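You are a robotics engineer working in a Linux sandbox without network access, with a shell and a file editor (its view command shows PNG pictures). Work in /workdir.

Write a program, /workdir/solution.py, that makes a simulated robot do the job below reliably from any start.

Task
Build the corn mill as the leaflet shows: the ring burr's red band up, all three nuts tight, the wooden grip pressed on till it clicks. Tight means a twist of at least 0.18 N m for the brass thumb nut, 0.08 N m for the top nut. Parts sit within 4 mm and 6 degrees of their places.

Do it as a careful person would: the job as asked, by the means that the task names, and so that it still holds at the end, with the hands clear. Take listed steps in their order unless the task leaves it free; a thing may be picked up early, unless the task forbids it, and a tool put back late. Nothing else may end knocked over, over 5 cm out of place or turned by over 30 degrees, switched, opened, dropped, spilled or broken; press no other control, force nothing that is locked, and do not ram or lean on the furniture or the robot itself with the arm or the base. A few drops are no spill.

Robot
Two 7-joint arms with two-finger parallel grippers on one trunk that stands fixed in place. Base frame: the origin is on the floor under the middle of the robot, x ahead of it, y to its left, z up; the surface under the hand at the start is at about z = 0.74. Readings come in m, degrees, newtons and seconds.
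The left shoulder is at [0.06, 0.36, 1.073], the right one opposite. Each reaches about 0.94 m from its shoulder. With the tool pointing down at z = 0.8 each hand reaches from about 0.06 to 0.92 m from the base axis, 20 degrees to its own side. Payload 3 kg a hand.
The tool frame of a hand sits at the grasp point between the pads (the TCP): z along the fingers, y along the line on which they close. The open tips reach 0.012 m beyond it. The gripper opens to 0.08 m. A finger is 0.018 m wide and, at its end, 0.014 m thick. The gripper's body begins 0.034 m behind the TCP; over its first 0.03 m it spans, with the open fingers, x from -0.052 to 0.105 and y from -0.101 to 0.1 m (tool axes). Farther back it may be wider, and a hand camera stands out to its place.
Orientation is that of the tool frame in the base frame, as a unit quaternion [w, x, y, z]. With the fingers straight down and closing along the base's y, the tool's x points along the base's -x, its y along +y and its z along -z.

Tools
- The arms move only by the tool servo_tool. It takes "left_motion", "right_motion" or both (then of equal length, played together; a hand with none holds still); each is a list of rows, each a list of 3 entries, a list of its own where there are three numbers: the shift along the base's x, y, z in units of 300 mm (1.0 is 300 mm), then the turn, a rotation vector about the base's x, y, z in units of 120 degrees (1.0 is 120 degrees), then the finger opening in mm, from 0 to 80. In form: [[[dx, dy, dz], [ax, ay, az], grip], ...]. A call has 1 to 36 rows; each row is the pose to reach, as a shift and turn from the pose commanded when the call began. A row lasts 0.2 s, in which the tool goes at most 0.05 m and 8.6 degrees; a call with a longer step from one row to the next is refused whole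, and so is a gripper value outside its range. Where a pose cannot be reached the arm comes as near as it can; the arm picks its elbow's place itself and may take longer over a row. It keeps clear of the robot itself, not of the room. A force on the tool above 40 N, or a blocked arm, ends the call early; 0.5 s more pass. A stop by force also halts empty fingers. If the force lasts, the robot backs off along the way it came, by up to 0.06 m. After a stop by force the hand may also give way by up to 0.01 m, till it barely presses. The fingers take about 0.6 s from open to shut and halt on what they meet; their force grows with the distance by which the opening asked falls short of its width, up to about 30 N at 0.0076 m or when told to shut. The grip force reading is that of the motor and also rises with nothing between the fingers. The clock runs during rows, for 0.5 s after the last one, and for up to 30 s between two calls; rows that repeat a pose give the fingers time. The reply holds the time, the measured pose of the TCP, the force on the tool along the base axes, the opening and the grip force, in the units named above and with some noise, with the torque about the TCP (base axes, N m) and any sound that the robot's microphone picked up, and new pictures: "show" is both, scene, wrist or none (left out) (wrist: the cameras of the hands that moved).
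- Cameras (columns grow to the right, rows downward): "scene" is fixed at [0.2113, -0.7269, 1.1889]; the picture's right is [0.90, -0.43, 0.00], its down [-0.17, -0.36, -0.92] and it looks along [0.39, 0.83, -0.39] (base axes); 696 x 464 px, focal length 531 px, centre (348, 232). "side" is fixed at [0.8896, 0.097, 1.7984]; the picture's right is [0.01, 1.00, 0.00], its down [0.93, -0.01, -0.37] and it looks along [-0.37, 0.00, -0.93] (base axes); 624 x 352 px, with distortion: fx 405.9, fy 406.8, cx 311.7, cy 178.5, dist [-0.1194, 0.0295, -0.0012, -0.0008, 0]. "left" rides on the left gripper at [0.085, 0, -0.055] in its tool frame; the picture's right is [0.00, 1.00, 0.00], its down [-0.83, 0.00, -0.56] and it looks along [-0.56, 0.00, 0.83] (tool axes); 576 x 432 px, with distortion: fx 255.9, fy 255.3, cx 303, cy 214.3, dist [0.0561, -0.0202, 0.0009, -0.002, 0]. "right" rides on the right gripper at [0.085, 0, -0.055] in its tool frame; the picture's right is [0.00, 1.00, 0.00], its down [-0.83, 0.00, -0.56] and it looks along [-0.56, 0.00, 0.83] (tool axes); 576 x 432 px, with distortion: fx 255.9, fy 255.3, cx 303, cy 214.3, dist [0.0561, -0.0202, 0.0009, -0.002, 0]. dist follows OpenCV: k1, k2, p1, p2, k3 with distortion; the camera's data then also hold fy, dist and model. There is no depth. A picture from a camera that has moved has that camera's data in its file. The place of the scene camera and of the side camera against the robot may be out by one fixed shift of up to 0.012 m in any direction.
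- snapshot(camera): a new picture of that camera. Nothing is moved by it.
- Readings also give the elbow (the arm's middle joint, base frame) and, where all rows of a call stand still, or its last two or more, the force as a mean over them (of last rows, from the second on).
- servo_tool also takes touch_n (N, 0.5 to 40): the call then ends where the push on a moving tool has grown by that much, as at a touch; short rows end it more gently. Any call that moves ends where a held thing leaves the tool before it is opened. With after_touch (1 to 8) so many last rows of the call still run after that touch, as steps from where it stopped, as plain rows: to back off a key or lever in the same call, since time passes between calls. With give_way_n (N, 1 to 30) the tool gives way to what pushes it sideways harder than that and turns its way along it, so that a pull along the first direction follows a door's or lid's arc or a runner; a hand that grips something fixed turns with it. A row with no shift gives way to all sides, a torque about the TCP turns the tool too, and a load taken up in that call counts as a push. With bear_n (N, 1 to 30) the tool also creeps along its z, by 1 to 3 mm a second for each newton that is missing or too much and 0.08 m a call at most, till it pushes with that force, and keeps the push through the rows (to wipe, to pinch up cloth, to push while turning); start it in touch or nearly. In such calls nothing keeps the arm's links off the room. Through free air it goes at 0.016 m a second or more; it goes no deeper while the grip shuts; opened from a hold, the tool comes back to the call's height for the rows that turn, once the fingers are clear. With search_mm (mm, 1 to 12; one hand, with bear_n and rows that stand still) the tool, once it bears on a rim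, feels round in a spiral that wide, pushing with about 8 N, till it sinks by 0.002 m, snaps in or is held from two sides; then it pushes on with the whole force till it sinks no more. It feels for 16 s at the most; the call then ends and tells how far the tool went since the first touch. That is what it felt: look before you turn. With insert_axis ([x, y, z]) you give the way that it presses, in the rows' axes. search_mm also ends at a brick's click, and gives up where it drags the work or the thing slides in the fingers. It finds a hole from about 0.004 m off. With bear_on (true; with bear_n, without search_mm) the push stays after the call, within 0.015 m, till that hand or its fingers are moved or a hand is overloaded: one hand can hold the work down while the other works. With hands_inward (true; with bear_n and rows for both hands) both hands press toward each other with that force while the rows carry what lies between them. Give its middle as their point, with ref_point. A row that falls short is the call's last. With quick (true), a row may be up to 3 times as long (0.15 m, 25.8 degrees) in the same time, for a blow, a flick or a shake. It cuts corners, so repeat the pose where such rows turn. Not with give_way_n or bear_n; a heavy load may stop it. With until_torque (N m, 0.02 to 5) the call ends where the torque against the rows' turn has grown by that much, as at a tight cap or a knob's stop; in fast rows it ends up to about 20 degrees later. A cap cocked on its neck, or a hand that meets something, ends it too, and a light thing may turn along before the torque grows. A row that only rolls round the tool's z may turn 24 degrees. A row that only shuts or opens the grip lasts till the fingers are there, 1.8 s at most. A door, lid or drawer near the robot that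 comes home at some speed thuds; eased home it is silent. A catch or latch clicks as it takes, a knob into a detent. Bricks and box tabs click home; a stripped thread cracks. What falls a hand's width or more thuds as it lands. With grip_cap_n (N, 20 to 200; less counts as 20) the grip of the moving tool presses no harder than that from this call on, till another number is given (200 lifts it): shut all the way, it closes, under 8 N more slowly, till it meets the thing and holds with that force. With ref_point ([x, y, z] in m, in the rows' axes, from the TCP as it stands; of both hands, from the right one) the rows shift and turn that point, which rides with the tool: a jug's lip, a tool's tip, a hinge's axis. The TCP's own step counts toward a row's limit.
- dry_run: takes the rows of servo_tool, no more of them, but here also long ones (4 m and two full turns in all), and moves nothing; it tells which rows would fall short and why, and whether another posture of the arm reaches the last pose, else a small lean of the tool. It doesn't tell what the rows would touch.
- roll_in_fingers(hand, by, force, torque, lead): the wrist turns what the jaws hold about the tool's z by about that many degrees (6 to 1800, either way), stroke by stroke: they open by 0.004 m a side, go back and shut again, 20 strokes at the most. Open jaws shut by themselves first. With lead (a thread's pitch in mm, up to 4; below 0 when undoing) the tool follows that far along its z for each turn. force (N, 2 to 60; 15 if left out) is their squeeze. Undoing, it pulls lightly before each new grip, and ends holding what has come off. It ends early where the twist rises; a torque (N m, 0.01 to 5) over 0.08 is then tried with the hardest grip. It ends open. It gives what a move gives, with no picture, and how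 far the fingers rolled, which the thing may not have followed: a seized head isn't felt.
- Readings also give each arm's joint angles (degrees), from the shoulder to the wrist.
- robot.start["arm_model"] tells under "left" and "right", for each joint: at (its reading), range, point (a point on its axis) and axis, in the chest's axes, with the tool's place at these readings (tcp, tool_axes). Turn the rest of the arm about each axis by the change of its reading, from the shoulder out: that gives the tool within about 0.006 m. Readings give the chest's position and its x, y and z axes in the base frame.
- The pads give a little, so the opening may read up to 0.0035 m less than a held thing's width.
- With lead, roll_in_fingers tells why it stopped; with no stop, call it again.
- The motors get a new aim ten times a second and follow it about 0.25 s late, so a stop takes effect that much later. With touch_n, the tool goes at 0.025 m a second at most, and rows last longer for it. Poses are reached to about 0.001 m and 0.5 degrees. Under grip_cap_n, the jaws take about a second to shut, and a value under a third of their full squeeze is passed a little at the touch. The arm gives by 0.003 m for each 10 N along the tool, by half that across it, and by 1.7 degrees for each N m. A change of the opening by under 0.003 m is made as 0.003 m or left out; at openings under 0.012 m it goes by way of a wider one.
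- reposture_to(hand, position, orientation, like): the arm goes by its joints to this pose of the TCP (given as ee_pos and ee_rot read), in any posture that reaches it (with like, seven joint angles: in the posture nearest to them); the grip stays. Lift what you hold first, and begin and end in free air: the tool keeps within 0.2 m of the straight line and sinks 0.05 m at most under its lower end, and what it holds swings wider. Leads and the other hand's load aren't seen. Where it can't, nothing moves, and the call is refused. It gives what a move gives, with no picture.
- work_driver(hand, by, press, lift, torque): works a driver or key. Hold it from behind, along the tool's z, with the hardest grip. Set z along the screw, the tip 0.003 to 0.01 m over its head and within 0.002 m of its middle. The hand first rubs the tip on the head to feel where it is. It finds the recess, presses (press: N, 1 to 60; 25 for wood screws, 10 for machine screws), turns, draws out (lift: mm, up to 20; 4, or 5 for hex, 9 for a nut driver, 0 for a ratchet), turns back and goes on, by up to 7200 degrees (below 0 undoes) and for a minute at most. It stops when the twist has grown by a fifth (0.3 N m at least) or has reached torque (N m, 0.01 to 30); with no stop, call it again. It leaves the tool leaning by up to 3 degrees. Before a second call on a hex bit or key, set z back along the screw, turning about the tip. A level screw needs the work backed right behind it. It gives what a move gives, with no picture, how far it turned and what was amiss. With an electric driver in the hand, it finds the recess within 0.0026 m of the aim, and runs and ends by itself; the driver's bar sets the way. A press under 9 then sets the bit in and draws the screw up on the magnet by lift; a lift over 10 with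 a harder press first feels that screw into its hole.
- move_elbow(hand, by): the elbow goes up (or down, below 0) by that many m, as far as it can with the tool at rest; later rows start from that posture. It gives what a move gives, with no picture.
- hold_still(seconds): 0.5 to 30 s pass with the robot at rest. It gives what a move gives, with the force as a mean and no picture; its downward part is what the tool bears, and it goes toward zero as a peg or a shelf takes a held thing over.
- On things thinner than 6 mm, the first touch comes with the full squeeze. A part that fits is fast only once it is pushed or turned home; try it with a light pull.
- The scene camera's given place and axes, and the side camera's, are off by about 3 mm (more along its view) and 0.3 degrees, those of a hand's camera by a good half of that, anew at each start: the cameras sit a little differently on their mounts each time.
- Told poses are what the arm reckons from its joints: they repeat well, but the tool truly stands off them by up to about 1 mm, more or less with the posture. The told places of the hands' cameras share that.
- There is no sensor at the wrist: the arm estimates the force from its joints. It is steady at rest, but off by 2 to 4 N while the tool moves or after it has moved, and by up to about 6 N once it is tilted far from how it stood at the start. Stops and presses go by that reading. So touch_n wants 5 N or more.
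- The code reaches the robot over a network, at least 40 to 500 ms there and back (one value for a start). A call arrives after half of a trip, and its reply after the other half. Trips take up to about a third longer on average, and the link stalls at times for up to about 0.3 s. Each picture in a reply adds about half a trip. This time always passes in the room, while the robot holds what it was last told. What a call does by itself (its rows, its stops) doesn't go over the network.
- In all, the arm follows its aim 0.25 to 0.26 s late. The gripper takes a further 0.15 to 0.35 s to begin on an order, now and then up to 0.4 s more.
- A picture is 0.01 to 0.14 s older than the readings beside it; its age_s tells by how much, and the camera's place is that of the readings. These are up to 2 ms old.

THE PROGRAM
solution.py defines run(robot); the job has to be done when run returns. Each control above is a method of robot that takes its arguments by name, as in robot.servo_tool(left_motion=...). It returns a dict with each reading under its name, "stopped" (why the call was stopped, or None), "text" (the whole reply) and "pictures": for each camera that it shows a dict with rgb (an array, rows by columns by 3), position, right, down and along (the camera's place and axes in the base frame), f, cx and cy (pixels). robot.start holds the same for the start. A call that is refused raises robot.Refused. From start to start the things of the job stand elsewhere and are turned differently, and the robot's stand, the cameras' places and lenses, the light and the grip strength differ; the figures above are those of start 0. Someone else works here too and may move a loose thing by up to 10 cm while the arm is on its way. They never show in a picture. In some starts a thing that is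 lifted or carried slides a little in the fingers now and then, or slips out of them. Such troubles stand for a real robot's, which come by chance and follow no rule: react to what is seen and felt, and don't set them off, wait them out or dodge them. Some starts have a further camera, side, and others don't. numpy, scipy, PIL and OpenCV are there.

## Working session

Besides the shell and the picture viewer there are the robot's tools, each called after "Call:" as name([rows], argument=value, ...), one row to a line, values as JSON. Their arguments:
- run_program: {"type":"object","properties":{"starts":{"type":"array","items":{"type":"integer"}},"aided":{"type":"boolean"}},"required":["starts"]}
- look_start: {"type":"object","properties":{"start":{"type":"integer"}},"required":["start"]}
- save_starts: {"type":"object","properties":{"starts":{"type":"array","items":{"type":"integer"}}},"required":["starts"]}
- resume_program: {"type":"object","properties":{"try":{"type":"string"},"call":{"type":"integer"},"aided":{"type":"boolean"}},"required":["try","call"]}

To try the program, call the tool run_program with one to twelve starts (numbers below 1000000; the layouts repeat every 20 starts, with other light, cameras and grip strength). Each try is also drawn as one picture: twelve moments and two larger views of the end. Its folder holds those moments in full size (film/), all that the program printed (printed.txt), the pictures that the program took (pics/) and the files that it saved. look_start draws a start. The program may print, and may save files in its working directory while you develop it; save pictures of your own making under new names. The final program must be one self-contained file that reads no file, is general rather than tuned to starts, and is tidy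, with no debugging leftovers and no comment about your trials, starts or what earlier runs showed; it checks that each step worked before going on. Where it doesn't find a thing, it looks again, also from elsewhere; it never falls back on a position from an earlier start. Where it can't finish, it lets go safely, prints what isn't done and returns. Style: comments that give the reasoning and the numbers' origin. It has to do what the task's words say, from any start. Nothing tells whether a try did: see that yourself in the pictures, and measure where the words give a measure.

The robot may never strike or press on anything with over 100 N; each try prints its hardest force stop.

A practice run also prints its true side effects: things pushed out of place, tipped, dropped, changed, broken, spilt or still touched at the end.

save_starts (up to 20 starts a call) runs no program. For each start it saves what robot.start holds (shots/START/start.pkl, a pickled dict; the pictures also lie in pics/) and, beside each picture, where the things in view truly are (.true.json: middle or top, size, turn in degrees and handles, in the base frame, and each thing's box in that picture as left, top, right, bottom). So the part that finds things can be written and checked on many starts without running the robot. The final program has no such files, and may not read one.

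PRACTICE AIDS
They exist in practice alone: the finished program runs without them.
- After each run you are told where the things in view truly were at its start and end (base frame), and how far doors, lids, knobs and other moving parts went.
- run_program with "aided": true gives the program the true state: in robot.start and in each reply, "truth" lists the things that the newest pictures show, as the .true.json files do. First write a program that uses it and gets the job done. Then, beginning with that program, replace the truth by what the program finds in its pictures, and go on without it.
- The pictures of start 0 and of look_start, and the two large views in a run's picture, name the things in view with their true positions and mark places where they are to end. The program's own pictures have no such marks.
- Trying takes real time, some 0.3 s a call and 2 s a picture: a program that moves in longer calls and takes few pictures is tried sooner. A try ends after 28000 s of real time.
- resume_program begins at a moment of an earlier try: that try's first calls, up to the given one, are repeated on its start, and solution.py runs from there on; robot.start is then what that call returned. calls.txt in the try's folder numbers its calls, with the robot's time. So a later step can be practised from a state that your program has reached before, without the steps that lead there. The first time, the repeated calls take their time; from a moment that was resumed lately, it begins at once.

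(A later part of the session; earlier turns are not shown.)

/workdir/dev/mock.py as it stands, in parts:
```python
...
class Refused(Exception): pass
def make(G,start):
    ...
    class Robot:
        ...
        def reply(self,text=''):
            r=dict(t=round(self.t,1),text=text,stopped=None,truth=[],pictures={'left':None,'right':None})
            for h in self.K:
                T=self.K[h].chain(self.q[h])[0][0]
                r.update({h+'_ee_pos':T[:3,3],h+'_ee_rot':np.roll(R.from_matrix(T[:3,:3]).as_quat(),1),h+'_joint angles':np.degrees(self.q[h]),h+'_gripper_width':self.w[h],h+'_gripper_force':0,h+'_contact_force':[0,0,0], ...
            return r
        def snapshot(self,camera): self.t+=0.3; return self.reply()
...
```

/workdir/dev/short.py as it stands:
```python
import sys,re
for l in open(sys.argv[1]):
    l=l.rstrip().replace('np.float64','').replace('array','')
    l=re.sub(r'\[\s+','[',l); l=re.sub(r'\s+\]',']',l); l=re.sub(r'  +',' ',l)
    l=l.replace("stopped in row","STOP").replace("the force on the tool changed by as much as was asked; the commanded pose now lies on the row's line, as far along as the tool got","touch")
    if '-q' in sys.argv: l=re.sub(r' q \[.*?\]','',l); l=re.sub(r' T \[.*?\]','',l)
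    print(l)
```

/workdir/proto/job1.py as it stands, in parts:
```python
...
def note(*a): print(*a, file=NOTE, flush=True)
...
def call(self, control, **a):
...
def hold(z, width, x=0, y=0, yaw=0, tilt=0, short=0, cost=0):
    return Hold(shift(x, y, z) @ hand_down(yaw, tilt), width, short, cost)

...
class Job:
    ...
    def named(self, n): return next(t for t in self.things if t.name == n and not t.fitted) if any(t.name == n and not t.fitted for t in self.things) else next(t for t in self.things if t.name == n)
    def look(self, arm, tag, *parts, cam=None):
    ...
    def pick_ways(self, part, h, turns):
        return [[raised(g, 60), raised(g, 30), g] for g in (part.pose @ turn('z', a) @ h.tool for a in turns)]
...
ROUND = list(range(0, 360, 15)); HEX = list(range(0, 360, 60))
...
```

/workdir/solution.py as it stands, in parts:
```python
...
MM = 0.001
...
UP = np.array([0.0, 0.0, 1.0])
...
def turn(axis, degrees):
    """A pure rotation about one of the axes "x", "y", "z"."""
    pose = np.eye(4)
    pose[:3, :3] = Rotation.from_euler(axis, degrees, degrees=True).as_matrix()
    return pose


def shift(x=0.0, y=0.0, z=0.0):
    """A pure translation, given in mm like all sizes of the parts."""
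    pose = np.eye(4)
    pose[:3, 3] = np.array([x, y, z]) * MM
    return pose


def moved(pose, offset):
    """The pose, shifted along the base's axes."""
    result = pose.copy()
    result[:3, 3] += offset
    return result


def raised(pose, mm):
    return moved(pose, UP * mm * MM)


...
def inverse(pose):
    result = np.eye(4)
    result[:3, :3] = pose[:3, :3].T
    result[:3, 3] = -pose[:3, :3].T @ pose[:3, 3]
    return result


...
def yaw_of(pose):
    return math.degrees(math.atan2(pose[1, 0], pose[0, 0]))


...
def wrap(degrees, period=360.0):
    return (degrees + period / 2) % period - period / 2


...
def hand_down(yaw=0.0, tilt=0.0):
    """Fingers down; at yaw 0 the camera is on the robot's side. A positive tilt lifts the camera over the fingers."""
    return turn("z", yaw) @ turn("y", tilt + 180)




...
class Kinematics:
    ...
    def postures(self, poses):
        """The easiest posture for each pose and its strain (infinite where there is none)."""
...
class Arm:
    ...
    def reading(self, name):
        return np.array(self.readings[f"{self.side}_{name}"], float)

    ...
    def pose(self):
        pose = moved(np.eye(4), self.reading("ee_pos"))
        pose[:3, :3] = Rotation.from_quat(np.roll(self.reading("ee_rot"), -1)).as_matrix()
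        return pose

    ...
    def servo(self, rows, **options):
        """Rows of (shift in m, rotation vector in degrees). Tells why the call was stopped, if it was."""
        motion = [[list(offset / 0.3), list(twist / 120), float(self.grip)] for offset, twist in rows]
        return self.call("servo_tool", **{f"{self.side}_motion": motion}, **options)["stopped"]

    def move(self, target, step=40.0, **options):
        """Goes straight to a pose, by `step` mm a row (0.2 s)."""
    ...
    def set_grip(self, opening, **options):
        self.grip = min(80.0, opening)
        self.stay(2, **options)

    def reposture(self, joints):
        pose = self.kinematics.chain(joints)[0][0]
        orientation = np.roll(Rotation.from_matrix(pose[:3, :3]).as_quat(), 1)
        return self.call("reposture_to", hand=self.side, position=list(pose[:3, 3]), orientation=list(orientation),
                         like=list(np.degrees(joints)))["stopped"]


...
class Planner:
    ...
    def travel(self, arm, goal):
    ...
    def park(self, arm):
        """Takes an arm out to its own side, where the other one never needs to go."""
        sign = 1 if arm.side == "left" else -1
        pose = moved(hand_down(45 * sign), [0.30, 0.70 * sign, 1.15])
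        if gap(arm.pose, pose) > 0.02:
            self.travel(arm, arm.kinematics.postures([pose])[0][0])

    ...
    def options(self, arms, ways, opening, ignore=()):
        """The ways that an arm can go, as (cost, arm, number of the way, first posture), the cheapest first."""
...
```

Call:
resume_program(try="008_start0", call=309, aided=true)

```text
start 0: the program ran to its end; ended at 1030 s after 264 calls; force stops 0; side effects: cm top is still touched; picture: runs/012_start0/film.png
truly, at the start (base frame, m): mill body middle [0.555, 0.115, 0.82], turned 174.0 degrees; meal drawer middle [0.473, 0.332, 0.758], turned -72.0 degrees; spindle middle [0.64, 0.309, 0.818], turned -86.0 degrees; cone burr middle [0.687, 0.221, 0.754], turned -90.0 degrees; ring burr middle [0.667, 0.418, 0.754], turned -93.0 degrees; copper hopper middle [0.506, 0.472, 0.765], turned 157.0 degrees; bridge middle [0.735, -0.196, 0.746], turned 172.0 degrees; spacer middle [0.716, -0.02, 0.75], turned 178.0 degrees; crank middle [0.677, -0.281, 0.751], turned -18.0 degrees; brass thumb nut middle [0.64, -0.114, 0.747], turned -38.0 degrees; brass thumb nut middle [0.403, 0.014, 0.747], turned -115.0 degrees; top nut middle [0.533, -0.339, 0.75], turned 128.0 degrees; wooden grip middle [0.514, -0.11, 0.756], turned -75.0 degrees; peg block middle [0.64, 0.309, 0.75], turned -86.0 degrees; mill leaflet middle [0.875, 0.091, 0.873], turned -89.0 degrees
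truly, at the end (base frame, m): mill body middle [0.555, 0.112, 0.821], turned 173.0 degrees; meal drawer middle [0.556, 0.115, 0.773], turned 173.0 degrees; spindle middle [0.552, 0.09, 0.862], turned 174.0 degrees; cone burr middle [0.552, 0.09, 0.823], turned 2.0 degrees; ring burr middle [0.552, 0.09, 0.822], turned -143.0 degrees; copper hopper middle [0.553, 0.089, 0.853], turned 172.0 degrees; bridge middle [0.553, 0.091, 0.884], turned 173.0 degrees; spacer middle [0.552, 0.09, 0.901], turned -81.0 degrees; crank middle [0.526, 0.121, 0.92], turned 129.0 degrees; brass thumb nut middle [0.615, 0.082, 0.898], turned 153.0 degrees; brass thumb nut middle [0.488, 0.098, 0.898], turned -120.0 degrees; top nut middle [0.551, 0.09, 0.931], turned 116.0 degrees; wooden grip middle [0.514, -0.11, 0.756], turned -75.0 degrees; peg block middle [0.64, 0.308, 0.75], turned -86.0 degrees; mill leaflet middle [0.875, 0.091, 0.873], turned -89.0 degrees
```

```bash
cd /workdir; python dev/short.py runs/012_start0/notes.txt | grep -E "STATE|STOP" | cut -c7-170
```

```text
rvo right {'touch_n': 5} t 771.3 (3.5) p [0.5516 0.0924 0.9437] F [0.1 -2.4 -1.1] T [0.29 0.01 -0.06] w 25.2 30.3 q [40 28 3 98 -2 54 -130] ["STOP 12 (right hand): 
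stroke 0 tool 134 nut -65.0 z 0.926 sp -134.0 0.79 rel 69 crank 172.0 4 F [-1.1 -1.2 8.7] T [-0.13 -0.12 -0.15] tcp z 0.9428
stroke 1 tool 134 nut 56.0 z 0.925 sp -138.0 0.79 rel -166 crank 171.0 4 F [-1.2 -2.5 8.] T [-0.03 0.03 -0.14] tcp z 0.942
stroke 2 tool 134 nut 176.0 z 0.924 sp -142.0 0.79 rel -42 crank 168.0 4 F [0.1 -3.8 8.8] T [-0.13 -0.23 -0.1] tcp z 0.9409
stroke 3 tool 134 nut -63.0 z 0.924 sp -144.0 0.79 rel 81 crank 164.0 5 F [-0.9 -3.4 5.5] T [-0.04 0.05 -0.12] tcp z 0.9404
stroke 4 tool 134 nut 57.0 z 0.923 sp -147.0 0.79 rel -156 crank 162.0 5 F [-0.5 -2.5 9.2] T [0.06 0.05 0.03] tcp z 0.9403
stroke 5 tool 134 nut 176.0 z 0.923 sp -150.0 0.79 rel -34 crank 158.0 6 F [-1.2 -2.5 7.8] T [-0.02 0.08 -0.01] tcp z 0.9397
stroke 6 tool 134 nut -63.0 z 0.922 sp -152.0 0.79 rel 89 crank 143.0 7 F [0.2 -1.4 5.5] T [0. -0.07 -0.15] tcp z 0.9396
stroke 7 tool 134 nut 57.0 z 0.921 sp -158.0 0.79 rel -145 crank 135.0 5 F [-2.7 -1.7 8.7] T [-0.06 0.22 -0.22] tcp z 0.9384
pressed 8 tool 14 nut 57.0 z 0.921 sp -158.0 0.79 rel -145 crank 135.0 5 F [-0.3 -1.5 7.6] T [0.13 -0.07 0.02] tcp z 0.9389
F8 step 0 tool -10 nut 33.0 z 0.921 sp -159.0 0.79 rel -168 crank 133.0 5 F [-0.5 -2.2 8.4] T [-0.04 0.11 -0.14] tcp z 0.9387
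F8 step 1 tool -34 nut 9.0 z 0.921 sp -159.0 0.79 rel 168 crank 133.0 5 F [-1.1 -1.7 6.8] T [0.03 -0.16 -0.02] tcp z 0.9387
F8 step 2 tool -58 nut -15.0 z 0.921 sp -160.0 0.79 rel 145 crank 132.0 4 F [-1. -3.5 7.8] T [0.16 0.01 -0.09] tcp z 0.9386
F8 step 3 tool -82 nut -39.0 z 0.921 sp -160.0 0.79 rel 121 crank 131.0 4 F [-1.4 -1.6 7.5] T [0.03 0. -0.1] tcp z 0.9385
F8 step 4 tool -106 nut -63.0 z 0.921 sp -161.0 0.79 rel 98 crank 130.0 4 F [-1. -0.8 9.4] T [-0.01 -0.19 -0.14] tcp z 0.9385
F8 step 5 tool -130 nut -87.0 z 0.921 sp -161.0 0.79 rel 74 crank 128.0 4 F [0.1 -2. 6.9] T [0.21 -0.23 -0.18] tcp z 0.9384
F8 step 6 tool -154 nut -111.0 z 0.921 sp -162.0 0.79 rel 51 crank 127.0 3 F [-1. -2. 7.4] T [0.01 -0.27 -0.07] tcp z 0.9383
F8 step 7 tool -178 nut -135.0 z 0.921 sp -162.0 0.79 rel 27 crank 126.0 3 F [0.1 -1.9 8.4] T [-0.01 -0.06 -0.09] tcp z 0.9382
open tool -178 nut -135.0 z 0.921 sp -162.0 0.79 rel 27 crank 126.0 3 F [0.4 -1.9 -2.4] T [0.27 0.07 -0.09] tcp z 0.9403
pressed 15 tool 14 nut -135.0 z 0.92 sp -162.0 0.79 rel 27 crank 127.0 3 F [-1.4 -1.8 14.3] T [0.11 -0.05 -0.06] tcp z 0.9378
F15 step 0 tool -10 nut -159.0 z 0.92 sp -162.0 0.79 rel 3 crank 125.0 3 F [-1.8 -2.1 14.9] T [-0.1 -0.05 -0.04] tcp z 0.9377
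F15 step 1 tool -34 nut 177.0 z 0.92 sp -163.0 0.79 rel -20 crank 124.0 3 F [-2. -2.1 14.2] T [-0.16 -0.16 -0.08] tcp z 0.9376
F15 step 2 tool -58 nut 153.0 z 0.92 sp -167.0 0.79 rel -40 crank 123.0 2 F [-0.1 -1.4 13.8] T [0.12 -0.02 -0.03] tcp z 0.9375
F15 step 3 tool -82 nut 129.0 z 0.92 sp 170.0 0.79 rel -41 crank 115.0 3 F [-2. -0.6 14.4] T [-0.15 -0.15 -0.07] tcp z 0.9375
F15 step 4 tool -106 nut 105.0 z 0.92 sp 147.0 0.79 rel -42 crank 100.0 3 F [-0.5 -0.3 15.1] T [0.02 0. 0.04] tcp z 0.9373
F15 step 5 tool -130 nut 81.0 z 0.92 sp 123.0 0.79 rel -42 crank 77.0 3 F [-0.5 -1.4 13.9] T [0.18 -0.13 -0.02] tcp z 0.9372
F15 step 6 tool -154 nut 57.0 z 0.92 sp 99.0 0.79 rel -42 crank 55.0 3 F [-0.3 -1.5 15.4] T [0.19 -0.15 -0.09] tcp z 0.9376
F15 step 7 tool -178 nut 33.0 z 0.92 sp 76.0 0.79 rel -43 crank 31.0 3 F [0.2 -1.6 14.] T [-0.02 -0.04 -0.14] tcp z 0.9376
open tool -178 nut 33.0 z 0.92 sp 76.0 0.79 rel -43 crank 30.0 3 F [-0.7 -1.1 -1.7] T [0.14 -0.06 -0.15] tcp z 0.9385
pressed 22 tool 14 nut 32.0 z 0.92 sp 75.0 0.79 rel -43 crank 29.0 3 F [-1.2 -3.7 20.9] T [-0.04 -0.05 -0.09] tcp z 0.9368
F22 step 0 tool -10 nut 9.0 z 0.92 sp 57.0 0.79 rel -48 crank 11.0 3 F [-2.3 -3.6 21.7] T [-0.01 -0.23 -0.07] tcp z 0.9364
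F22 step 1 tool -34 nut -16.0 z 0.92 sp 32.0 0.79 rel -48 crank -12.0 3 F [-1.7 -1.9 22.5] T [-0.06 -0.19 -0.05] tcp z 0.9363
F22 step 2 tool -58 nut -40.0 z 0.92 sp 8.0 0.79 rel -48 crank -35.0 3 F [-1.5 -1.9 23.7] T [-0.06 -0.08 0.05] tcp z 0.9362
F22 step 3 tool -82 nut -64.0 z 0.92 sp -16.0 0.79 rel -48 crank -59.0 2 F [-2.2 -2.7 22.1] T [0.12 -0.09 -0.05] tcp z 0.9361
F22 step 4 tool -106 nut -88.0 z 0.92 sp -40.0 0.79 rel -48 crank -83.0 2 F [-0.1 -2.5 22.4] T [0.1 -0.06 -0.04] tcp z 0.936
F22 step 5 tool -130 nut -112.0 z 0.92 sp -64.0 0.79 rel -48 crank -107.0 2 F [-1.5 -3. 20.7] T [0.04 -0.09 -0.01] tcp z 0.9359
F22 step 6 tool -154 nut -136.0 z 0.92 sp -88.0 0.79 rel -48 crank -132.0 2 F [-0.8 -0.9 20.2] T [0.02 -0.13 0.06] tcp z 0.936
F22 step 7 tool -178 nut -160.0 z 0.92 sp -112.0 0.79 rel -48 crank -156.0 2 F [1.4 -2.5 21.5] T [0.08 0.18 -0.06] tcp z 0.9355
open tool -178 nut -160.0 z 0.921 sp -111.0 0.79 rel -49 crank -158.0 3 F [1. -1.8 -2.2] T [0.27 0.09 -0.07] tcp z 0.9348
pressed 30 tool 14 nut -159.0 z 0.92 sp -110.0 0.79 rel -49 crank -158.0 1 F [-1.4 -4.5 29.4] T [0.04 -0.14 0.08] tcp z 0.935
F30 step 0 tool -10 nut 178.0 z 0.92 sp -130.0 0.79 rel -52 crank -176.0 1 F [-2. -5.1 29.3] T [0.12 -0.28 0.06] tcp z 0.9348
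F30 step 1 tool -34 nut 156.0 z 0.92 sp -149.0 0.79 rel -55 crank 166.0 1 F [-0.3 -4.4 30.4] T [0.2 -0.06 0.09] tcp z 0.9342
F30 step 2 tool -58 nut 132.0 z 0.92 sp -172.0 0.79 rel -56 crank 145.0 2 F [-1.6 -2.8 27.6] T [0.02 -0.05 -0.06] tcp z 0.9342
F30 step 3 tool -82 nut 108.0 z 0.92 sp 167.0 0.79 rel -59 crank 124.0 2 F [-1.9 -5.7 31.] T [0.18 -0.24 0.02] tcp z 0.9341
F30 step 4 tool -106 nut 88.0 z 0.92 sp 147.0 0.79 rel -59 crank 103.0 3 F [-3.4 -2.3 26.9] T [0.18 0.12 0.11] tcp z 0.9319
F30 step 5 tool -130 nut 64.0 z 0.92 sp 123.0 0.79 rel -59 crank 79.0 3 F [-4.1 -4.5 29.9] T [0.16 0.01 0.03] tcp z 0.9317
F30 step 6 tool -154 nut 41.0 z 0.92 sp 99.0 0.79 rel -58 crank 56.0 3 F [-2.2 -3.9 29.3] T [0.01 -0.13 0.08] tcp z 0.9315
F30 step 7 tool -178 nut 17.0 z 0.92 sp 75.0 0.79 rel -58 crank 32.0 3 F [-1.6 -3.6 30.] T [-0.16 -0.24 0.04] tcp z 0.9313
open tool -178 nut 18.0 z 0.92 sp 76.0 0.79 rel -58 crank 33.0 3 F [0.2 -1. -1.1] T [0.23 0.1 -0.03] tcp z 0.9317
pressed 30 tool 14 nut 26.0 z 0.92 sp 85.0 0.79 rel -59 crank 39.0 3 F [-3.3 -4.9 28.7] T [0. -0.2 0.01] tcp z 0.9351
F30 step 0 tool -10 nut 4.0 z 0.92 sp 62.0 0.79 rel -58 crank 19.0 3 F [-4.9 -4.4 27.4] T [-0.05 -0.1 0.03] tcp z 0.9346
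F30 step 1 tool -34 nut -20.0 z 0.92 sp 39.0 0.79 rel -59 crank -4.0 3 F [-3.4 -3.2 29.] T [-0.04 -0.13 -0.03] tcp z 0.9347
F30 step 2 tool -58 nut -44.0 z 0.92 sp 15.0 0.79 rel -59 crank -27.0 3 F [-2.9 -2.8 27.4] T [-0.06 -0.22 0.13] tcp z 0.9345
F30 step 3 tool -82 nut -68.0 z 0.92 sp -9.0 0.79 rel -59 crank -51.0 2 F [-1.7 -3.5 31.4] T [0. 0.12 0.02] tcp z 0.9344
F30 step 4 tool -106 nut -92.0 z 0.92 sp -34.0 0.79 rel -58 crank -75.0 2 F [-0.7 -3.8 28.3] T [0.13 -0.23 -0.01] tcp z 0.9343
F30 step 5 tool -130 nut -115.0 z 0.92 sp -56.0 0.79 rel -59 crank -98.0 2 F [-0.6 0. 26.] T [0.22 -0.07 -0.01] tcp z 0.9322
F30 step 6 tool -154 nut -139.0 z 0.92 sp -80.0 0.79 rel -59 crank -123.0 2 F [-1. -2.2 29.8] T [-0.17 0.02 -0.02] tcp z 0.9322
F30 step 7 tool -178 nut -163.0 z 0.92 sp -104.0 0.79 rel -59 crank -147.0 2 F [-0.8 -3.1 29.3] T [-0.31 -0.03 -0.06] tcp z 0.932
open tool -178 nut -162.0 z 0.921 sp -104.0 0.79 rel -58 crank -148.0 2 F [-1.6 0.1 -2.7] T [0.01 -0.12 0.18] tcp z 0.9309
F0 step 0 tool -10 nut -76.0 z 0.92 sp -17.0 0.79 rel -59 crank -61.0 3 F [-0.6 -0.4 -1.] T [0.01 -0.04 -0.02] tcp z 0.938
F0 step 1 tool -34 nut -100.0 z 0.92 sp -41.0 0.79 rel -59 crank -85.0 3 F [0.2 2.8 -2.1] T [0.11 -0.21 -0.04] tcp z 0.9381
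F0 step 2 tool -58 nut -124.0 z 0.92 sp -66.0 0.79 rel -58 crank -110.0 3 F [2.3 3.1 -2.4] T [0.06 -0.03 0.] tcp z 0.9383
F0 step 3 tool -82 nut -148.0 z 0.921 sp -90.0 0.79 rel -58 crank -134.0 3 F [1.1 3.9 -0.7] T [0. -0.04 -0.08] tcp z 0.9384
F0 step 4 tool -106 nut -172.0 z 0.921 sp -114.0 0.79 rel -58 crank -158.0 3 F [4.4 3.8 -1.4] T [0.24 -0.23 0.04] tcp z 0.9382
F0 step 5 tool -130 nut 164.0 z 0.921 sp -138.0 0.79 rel -58 crank 177.0 3 F [7.5 0.6 -2.2] T [0.15 -0.09 -0.07] tcp z 0.9387
F0 step 6 tool -155 nut 140.0 z 0.921 sp -162.0 0.79 rel -58 crank 153.0 3 F [6.8 -1. -2.5] T [0. -0.24 0.01] tcp z 0.9385
F0 step 7 tool -179 nut 116.0 z 0.921 sp 174.0 0.791 rel -58 crank 129.0 3 F [7.1 -2.5 -2.1] T [0.16 0.04 0.03] tcp z 0.9387
```

```bash
cd /workdir
python - <<'E'
import pickle
L=pickle.load(open('dev/layouts.pkl','rb'))
for s in range(20):
    d={n:c for n,c,z,y in L[s]}
    print(s,[round(v,2) for v in d['spindle'][:2]],[round(v,2) for v in d['top nut'][:2]],[round(v,2) for v in d['mill body'][:2]])
E
```

```text
0 [np.float64(0.64), np.float64(0.31)] [np.float64(0.53), np.float64(-0.34)] [np.float64(0.56), np.float64(0.12)]
1 [np.float64(0.49), np.float64(0.22)] [np.float64(0.61), np.float64(-0.16)] [np.float64(0.46), np.float64(0.01)]
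2 [np.float64(0.5), np.float64(0.14)] [np.float64(0.28), np.float64(-0.28)] [np.float64(0.41), np.float64(-0.01)]
3 [np.float64(0.67), np.float64(0.1)] [np.float64(0.32), np.float64(-0.02)] [np.float64(0.55), np.float64(-0.12)]
4 [np.float64(0.54), np.float64(0.21)] [np.float64(0.29), np.float64(-0.18)] [np.float64(0.46), np.float64(0.06)]
5 [np.float64(0.47), np.float64(0.27)] [np.float64(0.36), np.float64(-0.28)] [np.float64(0.41), np.float64(0.09)]
6 [np.float64(0.48), np.float64(0.12)] [np.float64(0.3), np.float64(-0.32)] [np.float64(0.41), np.float64(-0.06)]
7 [np.float64(0.46), np.float64(0.22)] [np.float64(0.5), np.float64(-0.16)] [np.float64(0.49), np.float64(0.07)]
8 [np.float64(0.54), np.float64(0.14)] [np.float64(0.45), np.float64(-0.16)] [np.float64(0.42), np.float64(-0.03)]
9 [np.float64(0.42), np.float64(0.22)] [np.float64(0.37), np.float64(-0.31)] [np.float64(0.47), np.float64(0.05)]
10 [np.float64(0.51), np.float64(0.15)] [np.float64(0.29), np.float64(-0.29)] [np.float64(0.42), np.float64(-0.02)]
11 [np.float64(0.45), np.float64(0.14)] [np.float64(0.39), np.float64(-0.31)] [np.float64(0.49), np.float64(-0.05)]
12 [np.float64(0.58), np.float64(0.15)] [np.float64(0.38), np.float64(-0.24)] [np.float64(0.5), np.float64(-0.04)]
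13 [np.float64(0.68), np.float64(0.16)] [np.float64(0.46), np.float64(-0.19)] [np.float64(0.53), np.float64(-0.04)]
14 [np.float64(0.49), np.float64(0.18)] [np.float64(0.35), np.float64(-0.16)] [np.float64(0.43), np.float64(0.03)]
15 [np.float64(0.5), np.float64(0.22)] [np.float64(0.37), np.float64(0.04)] [np.float64(0.53), np.float64(0.07)]
16 [np.float64(0.5), np.float64(0.2)] [np.float64(0.56), np.float64(-0.16)] [np.float64(0.42), np.float64(0.02)]
17 [np.float64(0.45), np.float64(0.19)] [np.float64(0.39), np.float64(-0.06)] [np.float64(0.52), np.float64(0.02)]
18 [np.float64(0.43), np.float64(0.29)] [np.float64(0.5), np.float64(-0.06)] [np.float64(0.53), np.float64(0.09)]
19 [np.float64(0.62), np.float64(0.24)] [np.float64(0.29), np.float64(-0.17)] [np.float64(0.45), np.float64(0.07)]
```

```bash
cd /workdir && cat > proto/exp_rig.py <<'E'

def run(robot):
    j = Job(robot); P = j.planner
    L, R = j.arms
    j.look(L, 's', cam='scene')
    sp, nut = j.named('spindle'), j.named('top nut')
    def pick(part, h):
        ways = j.pick_ways(part, h, ROUND)
        c, arm, n, q = P.options([L], ways, h.width + 14, [part])[0]
        L.set_grip(h.width + 14); P.travel(L, q)
        for k in range(2):
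            seen, = j.look(L, 'hover', part); part.pose = seen
            g = part.pose @ turn('z', ROUND[n]) @ h.tool
            L.move(raised(g, 40))
        L.move(g, 5); L.move(g); WIDTH[0] = h.width; L.set_grip(0)
        L.held, L.in_hand = part, inverse(g) @ part.pose
        L.move(raised(g, 60), 15)
    P.park(R)
    pick(sp, hold(115, 8))
    at = np.array([0.45, 0.0, 1.0])
    top = lambda z, yaw=0: moved(hand_down(yaw), at + UP * z * MM)
    P.travel(L, L.kinematics.postures([top(115)])[0][0]); L.move(top(115))
    seen, = j.look(L, 'x', sp)
    if seen is not None: at = seen[:3, 3].copy()
    side = moved(turn('z', 70) @ turn('y', 90), at + UP * 17 * MM)
    pre = side @ shift(0, 0, -100)
    q, s = R.kinematics.postures([pre]); note(np.degrees(q), s)
    R.set_grip(40); R.reposture(q[0]); R.move(pre); R.move(side, 10); R.move(side); WIDTH[0] = 16; R.set_grip(0)
    L.set_grip(30); L.held = None; L.move(top(190)); sp.pose = None
    L.move(moved(top(190), [0, 0.3, 0]))
    P.other_arm_room = lambda a, q: 1
    R.move(side @ shift(0, 0, -200))
    pick(nut, hold(17, 25))
    P.travel(L, L.kinematics.postures([top(190)])[0][0]); L.move(top(190))
    R.move(side); R.move(side)
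    def truth():
        r = robot.snapshot(camera='left'); return {x['name']: x for x in r['truth']}
    def state(tag):
        t = truth()
        if 'spindle' not in t: return
        n, s = t['top nut'], t['spindle']
        note('STATE', tag, 'tool %.0f' % yaw_of(L.pose), 'nut', n['yaw'], n['centre'], 'sp', s['yaw'], s['centre'], s['tilt'], 'dz', round(n['foot_top_z'][0] - s['foot_top_z'][0], 3), 'rel %.0f' % wrap(n['yaw'] - s['yaw']), 'F', L.reading('contact_force'), 'T', L.reading('torque'), R.reading('torque'))
    t = truth(); state('over')
    if 'spindle' in t:
        at = at + np.r_[(np.array(t['spindle']['centre']) - t['top nut']['centre'])[:2], 0] + np.r_[L.pose[:2, 3] - at[:2], 0]
    L.move(top(166)); L.move(top(166)); state('entry')
    L.move(top(148), 1.5, touch_n=5); state('touch')
    for by, torque in ((1080, 0.08), (900, 0.08), (720, 0.04), (360, 0.06), (360, 0.08), (360, 0.1), (360, 0.12), (360, 0.15)):
        r = L.call('roll_in_fingers', hand='left', by=by, lead=1.0, torque=torque); state('roll %.2f' % torque)
    L.grip = L.opening; L.servo([(np.zeros(3), np.array([0, 0, 20. * k])) for k in range(1, 3)])
    L.set_grip(0)
    for k in range(12):
        L.servo([(np.zeros(3), np.array([0, 0, -2. * k])) for k in range(1, 4)]); state('step')
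E
cat src/[abcd]_*.py proto/job1.py proto/exp_rig.py > solution.py; python dev/mock.py 17; python dev/short.py /tmp/mock/17/notes.txt | cut -c1-200 | head -50
```

```text
Traceback (most recent call last):
  File "/workdir/dev/mock.py", line 40, in <module>
    t=time.time(); r=make(G,st); G['run'](r); print(st,'sim',round(r.t),'cpu',round(time.time()-t))
                                 ~~~~~~~~^^^
  File "/workdir/solution.py", line 918, in run
    j.look(L, 's', cam='scene')
    ~~~~~~^^^^^^^^^^^^^^^^^^^^^
  File "/workdir/solution.py", line 697, in look
    pic = dict(r['pictures'][cam or arm.side] or {})
               ~~~~~~~~~~~~~^^^^^^^^^^^^^^^^^
KeyError: 'scene'
```

```bash
cd /workdir && sed -i "s/pictures={'left':None,'right':None}/pictures={'left':None,'right':None,'scene':None}/" dev/mock.py && sed -i 's/seen, = j.look(L, .hover., part); part.pose = seen/seen, = j.look(L, "hover", part); part.pose = part.pose if seen is None else seen/' proto/exp_rig.py && cat src/[abcd]_*.py proto/job1.py proto/exp_rig.py > solution.py; python dev/mock.py 17; python dev/short.py /tmp/mock/17/notes.txt | grep -v "NOT SEEN" | cut -c1-200 | head -50
```

```text
17 sim 74 cpu 3
route 1 hops 0.2s
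#2 repos right t 2.8 (0.0) p [0.3 -0.7 1.15] F [0. 0. 0.] T [0. 0. 0.] w 80.0 0.0 q [-53 -26 -1 133 -1 73 -9] ['']
#3 servo left t 3.7 (0.0) p [0.5861 0.1997 1.021] F [0. 0. 0.] T [0. 0. 0.] w 22.0 0.0 q [12 4 6 122 0 55 17] ['']
route 1 hops 0.1s
#4 repos left t 6.2 (0.0) p [0.447 0.193 0.921] F [0. 0. 0.] T [0. 0. 0.] w 22.0 0.0 q [23 -6 0 152 0 35 32] ['']
#6 servo left t 7.2 (0.0) p [0.447 0.193 0.901] F [0. 0. 0.] T [0. 0. 0.] w 22.0 0.0 q [23 -3 0 152 0 31 32] ['']
#8 servo left t 8.2 (0.0) p [0.447 0.193 0.901] F [0. 0. 0.] T [0. 0. 0.] w 22.0 0.0 q [23 -3 0 152 0 31 32] ['']
#9 servo left t 10.5 (0.0) p [0.447 0.193 0.861] F [0. 0. 0.] T [0. 0. 0.] w 22.0 0.0 q [23 3 0 152 0 24 32] ['']
#10 servo left t 11.2 (0.0) p [0.447 0.193 0.861] F [0. 0. 0.] T [0. 0. 0.] w 22.0 0.0 q [23 3 0 152 0 24 32] ['']
#11 servo left t 12.1 (0.0) p [0.447 0.193 0.861] F [0. 0. 0.] T [0. 0. 0.] w 8.0 0.0 q [23 3 0 152 0 24 32] ['']
#12 servo left t 13.6 (0.0) p [0.447 0.193 0.921] F [0. 0. 0.] T [0. 0. 0.] w 8.0 0.0 q [23 -6 0 152 0 35 32] ['']
route 1 hops 0.2s
#13 repos left t 16.1 (0.0) p [0.45 0. 1.115] F [0. 0. 0.] T [0. 0. 0.] w 8.0 0.0 q [42 -5 0 117 0 67 43] ['']
#14 servo left t 16.8 (0.0) p [0.45 0. 1.115] F [0. 0. 0.] T [0. 0. 0.] w 8.0 0.0 q [42 -5 0 117 0 67 43] ['']
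[[78.2418 -23.338 -61.6008 162.2596 119.4098 57.0871 -166.7672]] [2.6261]
#16 servo right t 18.0 (0.0) p [0.3 -0.7 1.15] F [0. 0. 0.] T [0. 0. 0.] w 40.0 0.0 q [-53 -26 -1 133 -1 73 -9] ['']
#17 repos right t 20.5 (0.0) p [0.4158 -0.094 1.017] F [0. 0. 0.] T [0. 0. 0.] w 40.0 0.0 q [78 -23 -62 162 119 57 -167] ['']
#18 servo right t 21.2 (0.0) p [0.4158 -0.094 1.017] F [0. 0. 0.] T [0. 0. 0.] w 40.0 0.0 q [78 -23 -62 162 119 57 -167] ['']
#19 servo right t 23.7 (0.0) p [0.45 -0. 1.017] F [0. 0. 0.] T [0. 0. 0.] w 40.0 0.0 q [93 -2 -62 151 136 66 -161] ['']
#20 servo right t 24.4 (0.0) p [0.45 0. 1.017] F [0. 0. 0.] T [0. 0. 0.] w 40.0 0.0 q [93 -2 -62 151 136 66 -161] ['']
#21 servo right t 25.3 (0.0) p [0.45 0. 1.017] F [0. 0. 0.] T [0. 0. 0.] w 16.0 0.0 q [93 -2 -62 151 136 66 -161] ['']
#22 servo left t 26.2 (0.0) p [0.45 0. 1.115] F [0. 0. 0.] T [0. 0. 0.] w 30.0 0.0 q [42 -5 0 117 0 67 43] ['']
#23 servo left t 27.1 (0.0) p [0.45 0. 1.19] F [0. 0. 0.] T [0. 0. 0.] w 30.0 0.0 q [42 -6 0 108 0 78 43] ['']
#24 servo left t 29.2 (0.0) p [0.45 0.3 1.19] F [0. 0. 0.] T [0. 0. 0.] w 30.0 0.0 q [30 -32 -17 131 -9 80 17] ['']
#25 servo right t 30.9 (0.0) p [0.3816 -0.1879 1.017] F [0. 0. 0.] T [0. 0. 0.] w 16.0 0.0 q [57 -41 -62 172 94 49 -159] ['']
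#26 servo left t 31.8 (0.0) p [0.45 0.3 1.19] F [0. 0. 0.] T [0. 0. 0.] w 39.0 0.0 q [30 -32 -17 131 -9 80 17] ['']
route 1 hops 0.1s
#27 repos left t 34.3 (0.0) p [0.386 -0.056 0.817] F [0. 0. 0.] T [0. 0. 0.] w 39.0 0.0 q [52 23 0 131 0 26 22] ['']
#29 servo left t 35.3 (0.0) p [0.386 -0.056 0.797] F [0. 0. 0.] T [0. 0. 0.] w 39.0 0.0 q [52 26 0 131 0 24 22] ['']
#31 servo left t 36.3 (0.0) p [0.386 -0.056 0.797] F [0. 0. 0.] T [0. 0. 0.] w 39.0 0.0 q [52 26 0 131 0 24 22] ['']
#32 servo left t 38.6 (0.0) p [0.386 -0.056 0.757] F [0. 0. 0.] T [0. 0. 0.] w 39.0 0.0 q [52 32 0 129 0 19 22] ['']
#33 servo left t 39.3 (0.0) p [0.386 -0.056 0.757] F [0. 0. 0.] T [0. 0. 0.] w 39.0 0.0 q [52 32 0 129 0 19 22] ['']
#34 servo left t 40.2 (0.0) p [0.386 -0.056 0.757] F [0. 0. 0.] T [0. 0. 0.] w 25.0 0.0 q [52 32 0 129 0 19 22] ['']
#35 servo left t 41.5 (0.0) p [0.386 -0.056 0.817] F [0. 0. 0.] T [0. 0. 0.] w 25.0 0.0 q [52 23 0 131 0 26 22] ['']
route 1 hops 0.1s
#36 repos left t 44.0 (0.0) p [0.45 0. 1.19] F [0. 0. 0.] T [0. 0. 0.] w 25.0 0.0 q [42 -6 0 108 0 78 43] ['']
#37 servo left t 44.7 (0.0) p [0.45 0. 1.19] F [0. 0. 0.] T [0. 0. 0.] w 25.0 0.0 q [42 -6 0 108 0 78 43] ['']
#38 servo right t 46.4 (0.0) p [0.45 -0. 1.017] F [0. 0. 0.] T [0. 0. 0.] w 25.0 0.0 q [102 -3 -71 151 136 65 -162] ['']
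#39 servo right t 47.1 (0.0) p [0.45 0. 1.017] F [0. 0. 0.] T [0. 0. 0.] w 25.0 0.0 q [102 -3 -71 151 136 65 -162] ['']
#40 servo left t 48.4 (0.0) p [0.45 0. 1.166] F [0. 0. 0.] T [0. 0. 0.] w 25.0 0.0 q [42 -6 0 111 0 75 43] ['']
#41 servo left t 49.1 (0.0) p [0.45 -0. 1.166] F [0. 0. 0.] T [0. 0. 0.] w 25.0 0.0 q [42 -6 0 111 0 75 43] ['']
#42 servo left {'touch_n': 5} t 52.5 (0.0) p [0.45 0. 1.148] F [0. 0. 0.] T [0. 0. 0.] w 25.0 0.0 q [42 -5 0 113 0 72 43] ['']
#43 roll_ left {'by': 1080, 'lead': 1.0, 'torque': 0.08} t 52.8 (0.0) p [0.45 0. 1.148] F [0. 0. 0.] T [0. 0. 0.] w 25.0 0.0 q [42 -5 0 113 0 72 43] ['twist']
#44 roll_ left {'by': 900, 'lead': 1.0, 'torque': 0.08} t 53.1 (0.0) p [0.45 0. 1.148] F [0. 0. 0.] T [0. 0. 0.] w 25.0 0.0 q [42 -5 0 113 0 72 43] ['twist']
#45 roll_ left {'by': 720, 'lead': 1.0, 'torque': 0.04} t 53.4 (0.0) p [0.45 0. 1.148] F [0. 0. 0.] T [0. 0. 0.] w 25.0 0.0 q [42 -5 0 113 0 72 43] ['twist']
#46 roll_ left {'by': 360, 'lead': 1.0, 'torque': 0.06} t 53.7 (0.0) p [0.45 0. 1.148] F [0. 0. 0.] T [0. 0. 0.] w 25.0 0.0 q [42 -5 0 113 0 72 43] ['twist']
#47 roll_ left {'by': 360, 'lead': 1.0, 'torque': 0.08} t 54.0 (0.0) p [0.45 0. 1.148] F [0. 0. 0.] T [0. 0. 0.] w 25.0 0.0 q [42 -5 0 113 0 72 43] ['twist']
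#48 roll_ left {'by': 360, 'lead': 1.0, 'torque': 0.1} t 54.3 (0.0) p [0.45 0. 1.148] F [0. 0. 0.] T [0. 0. 0.] w 25.0 0.0 q [42 -5 0 113 0 72 43] ['twist']
#49 roll_ left {'by': 360, 'lead': 1.0, 'torque': 0.12} t 54.6 (0.0) p [0.45 0. 1.148] F [0. 0. 0.] T [0. 0. 0.] w 25.0 0.0 q [42 -5 0 113 0 72 43] ['twist']
#50 roll_ left {'by': 360, 'lead': 1.0, 'torque': 0.15} t 54.9 (0.0) p [0.45 0. 1.148] F [0. 0. 0.] T [0. 0. 0.] w 25.0 0.0 q [42 -5 0 113 0 72 43] ['twist']
```

```bash
cd /workdir && python - <<'E'
import pickle
L=pickle.load(open('dev/layouts.pkl','rb'))
print([(n,c) for n,c,z,y in L[17] if 'leaf' in n])
s=open('proto/exp_rig.py').read()
s=s.replace("at = np.array([0.45, 0.0, 1.0])","at = np.array([0.56, 0.08, 1.0])").replace("R.move(side @ shift(0, 0, -200))","R.move(moved(side, [0, -0.42, 0]), 20)").replace("    R.move(side); R.move(side)\n","    R.move(side, 20); R.move(side)\n").replace("[0, 0.3, 0]","[-0.1, 0.2, 0]")
open('proto/exp_rig.py','w').write(s)
E
cat src/[abcd]_*.py proto/job1.py proto/exp_rig.py > solution.py; python dev/mock.py 17; python dev/short.py /tmp/mock/17/notes.txt | grep -E "right|OUT" | cut -c1-200 | head -50
```

```text
[('mill leaflet', array([0.755, 0.032, 0.873]))]
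17 sim 80 cpu 3
#2 repos right t 2.8 (0.0) p [0.3 -0.7 1.15] F [0. 0. 0.] T [0. 0. 0.] w 80.0 0.0 q [-53 -26 -1 133 -1 73 -9] ['']
#16 servo right t 18.0 (0.0) p [0.3 -0.7 1.15] F [0. 0. 0.] T [0. 0. 0.] w 40.0 0.0 q [-53 -26 -1 133 -1 73 -9] ['']
#17 repos right t 20.5 (0.0) p [0.5258 -0.014 1.017] F [0. 0. 0.] T [0. 0. 0.] w 40.0 0.0 q [12 7 13 140 129 67 -156] ['']
#18 servo right t 21.2 (0.0) p [0.5258 -0.014 1.017] F [0. 0. 0.] T [0. 0. 0.] w 40.0 0.0 q [12 7 13 140 129 67 -156] ['']
#19 servo right t 23.9 (0.0) p [0.56 0.08 1.017] F [0. 0. 0.] T [0. 0. 0.] w 40.0 0.0 q [18 18 16 125 135 58 -158] ['']
#20 servo right t 24.6 (0.0) p [0.56 0.08 1.017] F [0. 0. 0.] T [0. 0. 0.] w 40.0 0.0 q [18 18 16 125 135 58 -158] ['']
#21 servo right t 25.5 (0.0) p [0.56 0.08 1.017] F [0. 0. 0.] T [0. 0. 0.] w 16.0 0.0 q [18 18 16 125 135 58 -158] ['']
#25 servo right t 33.9 (0.1) p [0.56 -0.34 1.017] F [0. 0. 0.] T [0. 0. 0.] w 16.0 0.0 q [-12 11 -10 137 89 93 -147] ['']
#38 servo right t 52.4 (0.1) p [0.56 0.08 1.017] F [0. 0. 0.] T [0. 0. 0.] w 25.0 0.0 q [18 18 16 125 135 58 -158] ['']
#39 servo right t 53.1 (0.0) p [0.56 0.08 1.017] F [0. 0. 0.] T [0. 0. 0.] w 25.0 0.0 q [18 18 16 125 135 58 -158] ['']
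```

Call:
run_program(starts=[17], aided=true)

```text
start 17: the program ran to its end; ended at 350 s after 88 calls; force stops 0; side effects: cm spindle is still touched; cm top is still touched; picture: runs/013_start17/film.png
truly, at the start (base frame, m): mill body middle [0.525, 0.025, 0.82], turned -92.0 degrees; meal drawer middle [0.322, 0.108, 0.758], turned -107.0 degrees; spindle middle [0.447, 0.193, 0.818], turned -81.0 degrees; cone burr middle [0.46, 0.407, 0.754], turned -37.0 degrees; ring burr middle [0.63, 0.337, 0.754], turned -21.0 degrees; copper hopper middle [0.32, 0.348, 0.765], turned 69.0 degrees; bridge middle [0.479, -0.41, 0.746], turned 122.0 degrees; spacer middle [0.499, -0.156, 0.75], turned -58.0 degrees; crank middle [0.351, -0.424, 0.751], turned -16.0 degrees; brass thumb nut middle [0.234, -0.035, 0.747], turned 36.0 degrees; brass thumb nut middle [0.301, -0.057, 0.747], turned -109.0 degrees; top nut middle [0.386, -0.056, 0.75], turned 0.0 degrees; wooden grip middle [0.26, -0.181, 0.756], turned 93.0 degrees; peg block middle [0.447, 0.193, 0.75], turned -81.0 degrees; mill leaflet middle [0.755, 0.032, 0.873], turned -89.0 degrees
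truly, at the end (base frame, m): mill body middle [0.525, 0.025, 0.82], turned -92.0 degrees; meal drawer middle [0.322, 0.108, 0.758], turned -107.0 degrees; spindle middle [0.56, 0.083, 1.07], turned 175.0 degrees; cone burr middle [0.46, 0.407, 0.754], turned -37.0 degrees; ring burr middle [0.63, 0.337, 0.754], turned -21.0 degrees; copper hopper middle [0.32, 0.348, 0.765], turned 69.0 degrees; bridge middle [0.479, -0.41, 0.746], turned 122.0 degrees; spacer middle [0.499, -0.156, 0.75], turned -58.0 degrees; crank middle [0.351, -0.424, 0.751], turned -16.0 degrees; brass thumb nut middle [0.234, -0.035, 0.747], turned 36.0 degrees; brass thumb nut middle [0.301, -0.057, 0.747], turned -109.0 degrees; top nut middle [0.56, 0.083, 1.139], turned -65.0 degrees; wooden grip middle [0.26, -0.181, 0.756], turned 93.0 degrees; mill leaflet middle [0.755, 0.032, 0.873], turned -89.0 degrees; peg block middle [0.446, 0.192, 0.75], turned -81.0 degrees
```

```bash
cd /workdir; python dev/short.py runs/013_start17/notes.txt | grep -E "STATE|STOP|roll_" | cut -c1-330
```

```text
STATE over tool -180 nut 30.0 [0.559, 0.08, 1.183] sp -90.0 [0.559, 0.081, 1.073] 0 dz 0.172 rel 120 F [2.3 -1.2 -0.1] T [0.28 0.2 0.11] [-0.26 -0.01 -0.25]
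STATE entry tool -180 nut 30.0 [0.559, 0.081, 1.158] sp -90.0 [0.559, 0.081, 1.072] 0 dz 0.147 rel 120 F [-0.1 0.4 -0.2] T [0.12 0.02 0.11] [-0.3 0.06 -0.25]
#42 servo left {'touch_n': 5} t 79.4 (3.7) p [0.5583 0.0802 1.1527] F [0.8 -1. 0.9] T [0.17 0.05 0.11] w 25.2 37.2 q [32 2 -2 104 0 74 29] ["STOP 12 (left hand): touch"]
STATE touch tool 180 nut 29.0 [0.558, 0.08, 1.145] sp -91.0 [0.559, 0.08, 1.07] 0 dz 0.136 rel 120 F [0.8 -1. 0.9] T [0.17 0.05 0.11] [-0.41 0.13 -0.29]
#43 roll_ left {'by': 1080, 'lead': 1.0, 'torque': 0.08} t 145.1 (90.6) p [0.5581 0.0811 1.1495] F [-0.2 0.9 -0.1] T [0.01 -0.09 0.05] w 39.4 0.1 q [17 2 12 105 0 73 -151] ['fingers rolled: 1080.0', 'strokes: 7']
STATE roll 0.08 tool 0 nut 29.0 [0.558, 0.081, 1.142] sp -93.0 [0.559, 0.081, 1.07] 0 dz 0.133 rel 122 F [-0.2 0.9 -0.1] T [0.01 -0.09 0.05] [-0.36 -0.03 -0.45]
#44 roll_ left {'by': 900, 'lead': 1.0, 'torque': 0.08} t 208.2 (95.0) p [0.5585 0.0825 1.1473] F [1.9 -0.4 -1.6] T [0.11 0.13 0.1] w 39.4 0.0 q [14 2 15 105 0 74 -151] ['fingers rolled: 900.0', 'strokes: 6']
STATE roll 0.08 tool 0 nut -151.0 [0.558, 0.083, 1.14] sp -95.0 [0.559, 0.082, 1.07] 1 dz 0.131 rel -56 F [1.9 -0.4 -1.6] T [0.11 0.13 0.1] [-0.23 -0.04 -0.4]
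#45 roll_ left {'by': 720, 'lead': 1.0, 'torque': 0.04} t 253.3 (61.8) p [0.56 0.083 1.1469] F [1.9 -0.2 0.] T [0.15 0.12 0.08] w 39.4 0.0 q [15 2 14 105 0 73 -73] ['fingers rolled: 159.0', 'strokes: 7', 'stopped: the twist at the wrist rose to the torque asked for']
STATE roll 0.04 tool 78 nut 47.0 [0.56, 0.084, 1.139] sp -95.0 [0.559, 0.082, 1.07] 1 dz 0.131 rel 142 F [1.9 -0.2 0.] T [0.15 0.12 0.08] [-0.26 0.05 -0.17]
#46 roll_ left {'by': 360, 'lead': 1.0, 'torque': 0.06} t 267.0 (18.0) p [0.56 0.0829 1.1469] F [0.8 -0.6 -0.4] T [0.07 0.03 0.01] w 39.4 0.0 q [15 2 14 105 0 73 -78] ['fingers rolled: 2.0', 'strokes: 2', 'stopped: the twist at the wrist rose to the torque asked for']
STATE roll 0.06 tool 73 nut 41.0 [0.56, 0.084, 1.139] sp -96.0 [0.559, 0.082, 1.07] 2 dz 0.131 rel 137 F [0.8 -0.6 -0.4] T [0.07 0.03 0.01] [-0.26 -0.01 -0.15]
#47 roll_ left {'by': 360, 'lead': 1.0, 'torque': 0.08} t 280.6 (16.7) p [0.5601 0.0829 1.1468] F [1.2 -0.8 -0.6] T [0.11 0.04 0.12] w 39.4 0.0 q [15 2 14 105 0 73 -80] ['fingers rolled: 2.0', 'strokes: 2', 'stopped: the twist at the wrist rose to the torque asked for']
STATE roll 0.08 tool 70 nut 37.0 [0.56, 0.084, 1.139] sp -96.0 [0.559, 0.082, 1.07] 2 dz 0.131 rel 133 F [1.2 -0.8 -0.6] T [0.11 0.04 0.12] [-0.47 0.09 -0.35]
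#48 roll_ left {'by': 360, 'lead': 1.0, 'torque': 0.1} t 294.1 (16.0) p [0.5603 0.083 1.1468] F [2.2 -0.3 1.2] T [0.11 0.17 0.11] w 40.3 0.2 q [14 2 15 106 0 73 -86] ['fingers rolled: 2.0', 'strokes: 2', 'stopped: the twist at the wrist rose to the torque asked for']
STATE roll 0.10 tool 65 nut 28.0 [0.56, 0.083, 1.139] sp -98.0 [0.56, 0.082, 1.07] 1 dz 0.131 rel 126 F [2.2 -0.3 1.2] T [0.11 0.17 0.11] [-0.42 0.08 -0.37]
#49 roll_ left {'by': 360, 'lead': 1.0, 'torque': 0.12} t 307.4 (14.1) p [0.5604 0.0831 1.1469] F [0.4 -0.7 1.7] T [0.22 0.01 0.11] w 39.8 0.1 q [14 2 15 106 0 72 -89] ['fingers rolled: 2.0', 'strokes: 2', 'stopped: the twist at the wrist rose to the torque asked for']
STATE roll 0.12 tool 62 nut 18.0 [0.561, 0.083, 1.139] sp -102.0 [0.56, 0.082, 1.07] 1 dz 0.131 rel 120 F [0.4 -0.7 1.7] T [0.22 0.01 0.11] [-0.38 0.09 -0.36]
#50 roll_ left {'by': 360, 'lead': 1.0, 'torque': 0.15} t 322.1 (21.1) p [0.5606 0.0832 1.1468] F [-0.6 -0.6 -1.8] T [0.11 -0.05 0.04] w 38.9 0.1 q [14 2 15 105 0 73 -107] ['fingers rolled: 16.0', 'strokes: 2', 'stopped: the twist at the wrist rose to the torque asked for']
STATE roll 0.15 tool 43 nut -2.0 [0.561, 0.083, 1.139] sp -122.0 [0.56, 0.083, 1.07] 1 dz 0.131 rel 120 F [-0.6 -0.6 -1.8] T [0.11 -0.05 0.04] [-0.49 0.04 -0.26]
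STATE step tool 78 nut -7.0 [0.561, 0.083, 1.139] sp -127.0 [0.56, 0.083, 1.07] 0 dz 0.131 rel 120 F [0.4 -0.5 0.] T [0.19 0. 0.16] [-0.46 0.05 -0.43]
STATE step tool 72 nut -13.0 [0.561, 0.083, 1.139] sp -133.0 [0.56, 0.083, 1.07] 1 dz 0.131 rel 120 F [1.7 0. -0.5] T [0.02 0.14 0.27] [-0.48 0.04 -0.39]
STATE step tool 66 nut -19.0 [0.561, 0.083, 1.139] sp -139.0 [0.56, 0.083, 1.07] 1 dz 0.131 rel 120 F [1.9 0.8 -0.2] T [0.02 0.15 0.22] [-0.47 0.05 -0.32]
STATE step tool 60 nut -25.0 [0.561, 0.083, 1.139] sp -145.0 [0.56, 0.083, 1.07] 1 dz 0.131 rel 120 F [0.9 0.2 -0.2] T [0.06 0.1 0.24] [-0.49 0.04 -0.44]
STATE step tool 53 nut -26.0 [0.561, 0.083, 1.139] sp -146.0 [0.56, 0.083, 1.07] 0 dz 0.131 rel 120 F [0.9 -0.7 1.] T [0.18 0.1 0.11] [-0.5 0.04 -0.37]
STATE step tool 48 nut -29.0 [0.561, 0.083, 1.139] sp -149.0 [0.56, 0.084, 1.07] 0 dz 0.131 rel 120 F [1.6 -0.2 0.7] T [0.07 0.22 0.24] [-0.46 0.09 -0.44]
STATE step tool 42 nut -35.0 [0.561, 0.083, 1.139] sp -155.0 [0.56, 0.083, 1.07] 0 dz 0.131 rel 120 F [1.6 0.4 -0.7] T [-0.06 0.3 0.25] [-0.49 0.13 -0.42]
STATE step tool 35 nut -41.0 [0.561, 0.083, 1.139] sp -161.0 [0.56, 0.083, 1.07] 0 dz 0.131 rel 120 F [0.1 -0.2 0.5] T [0.14 0.27 0.23] [-0.53 0. -0.43]
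STATE step tool 30 nut -47.0 [0.561, 0.083, 1.139] sp -167.0 [0.56, 0.083, 1.07] 0 dz 0.131 rel 120 F [-0.3 -0.4 1.4] T [0.2 -0.08 0.29] [-0.52 0.05 -0.48]
STATE step tool 24 nut -53.0 [0.56, 0.083, 1.139] sp -173.0 [0.56, 0.083, 1.07] 0 dz 0.131 rel 120 F [1.8 -1. 0.2] T [0.07 0.12 0.34] [-0.55 0.06 -0.52]
STATE step tool 17 nut -59.0 [0.561, 0.083, 1.139] sp -179.0 [0.56, 0.083, 1.07] 0 dz 0.131 rel 120 F [1.6 -1.7 -1.5] T [0.16 0.02 0.16] [-0.56 0.05 -0.47]
STATE step tool 12 nut -65.0 [0.56, 0.083, 1.139] sp 175.0 [0.56, 0.083, 1.07] 0 dz 0.131 rel 120 F [0.3 -0.1 -0.3] T [0.15 0.03 0.18] [-0.58 0.04 -0.42]
```

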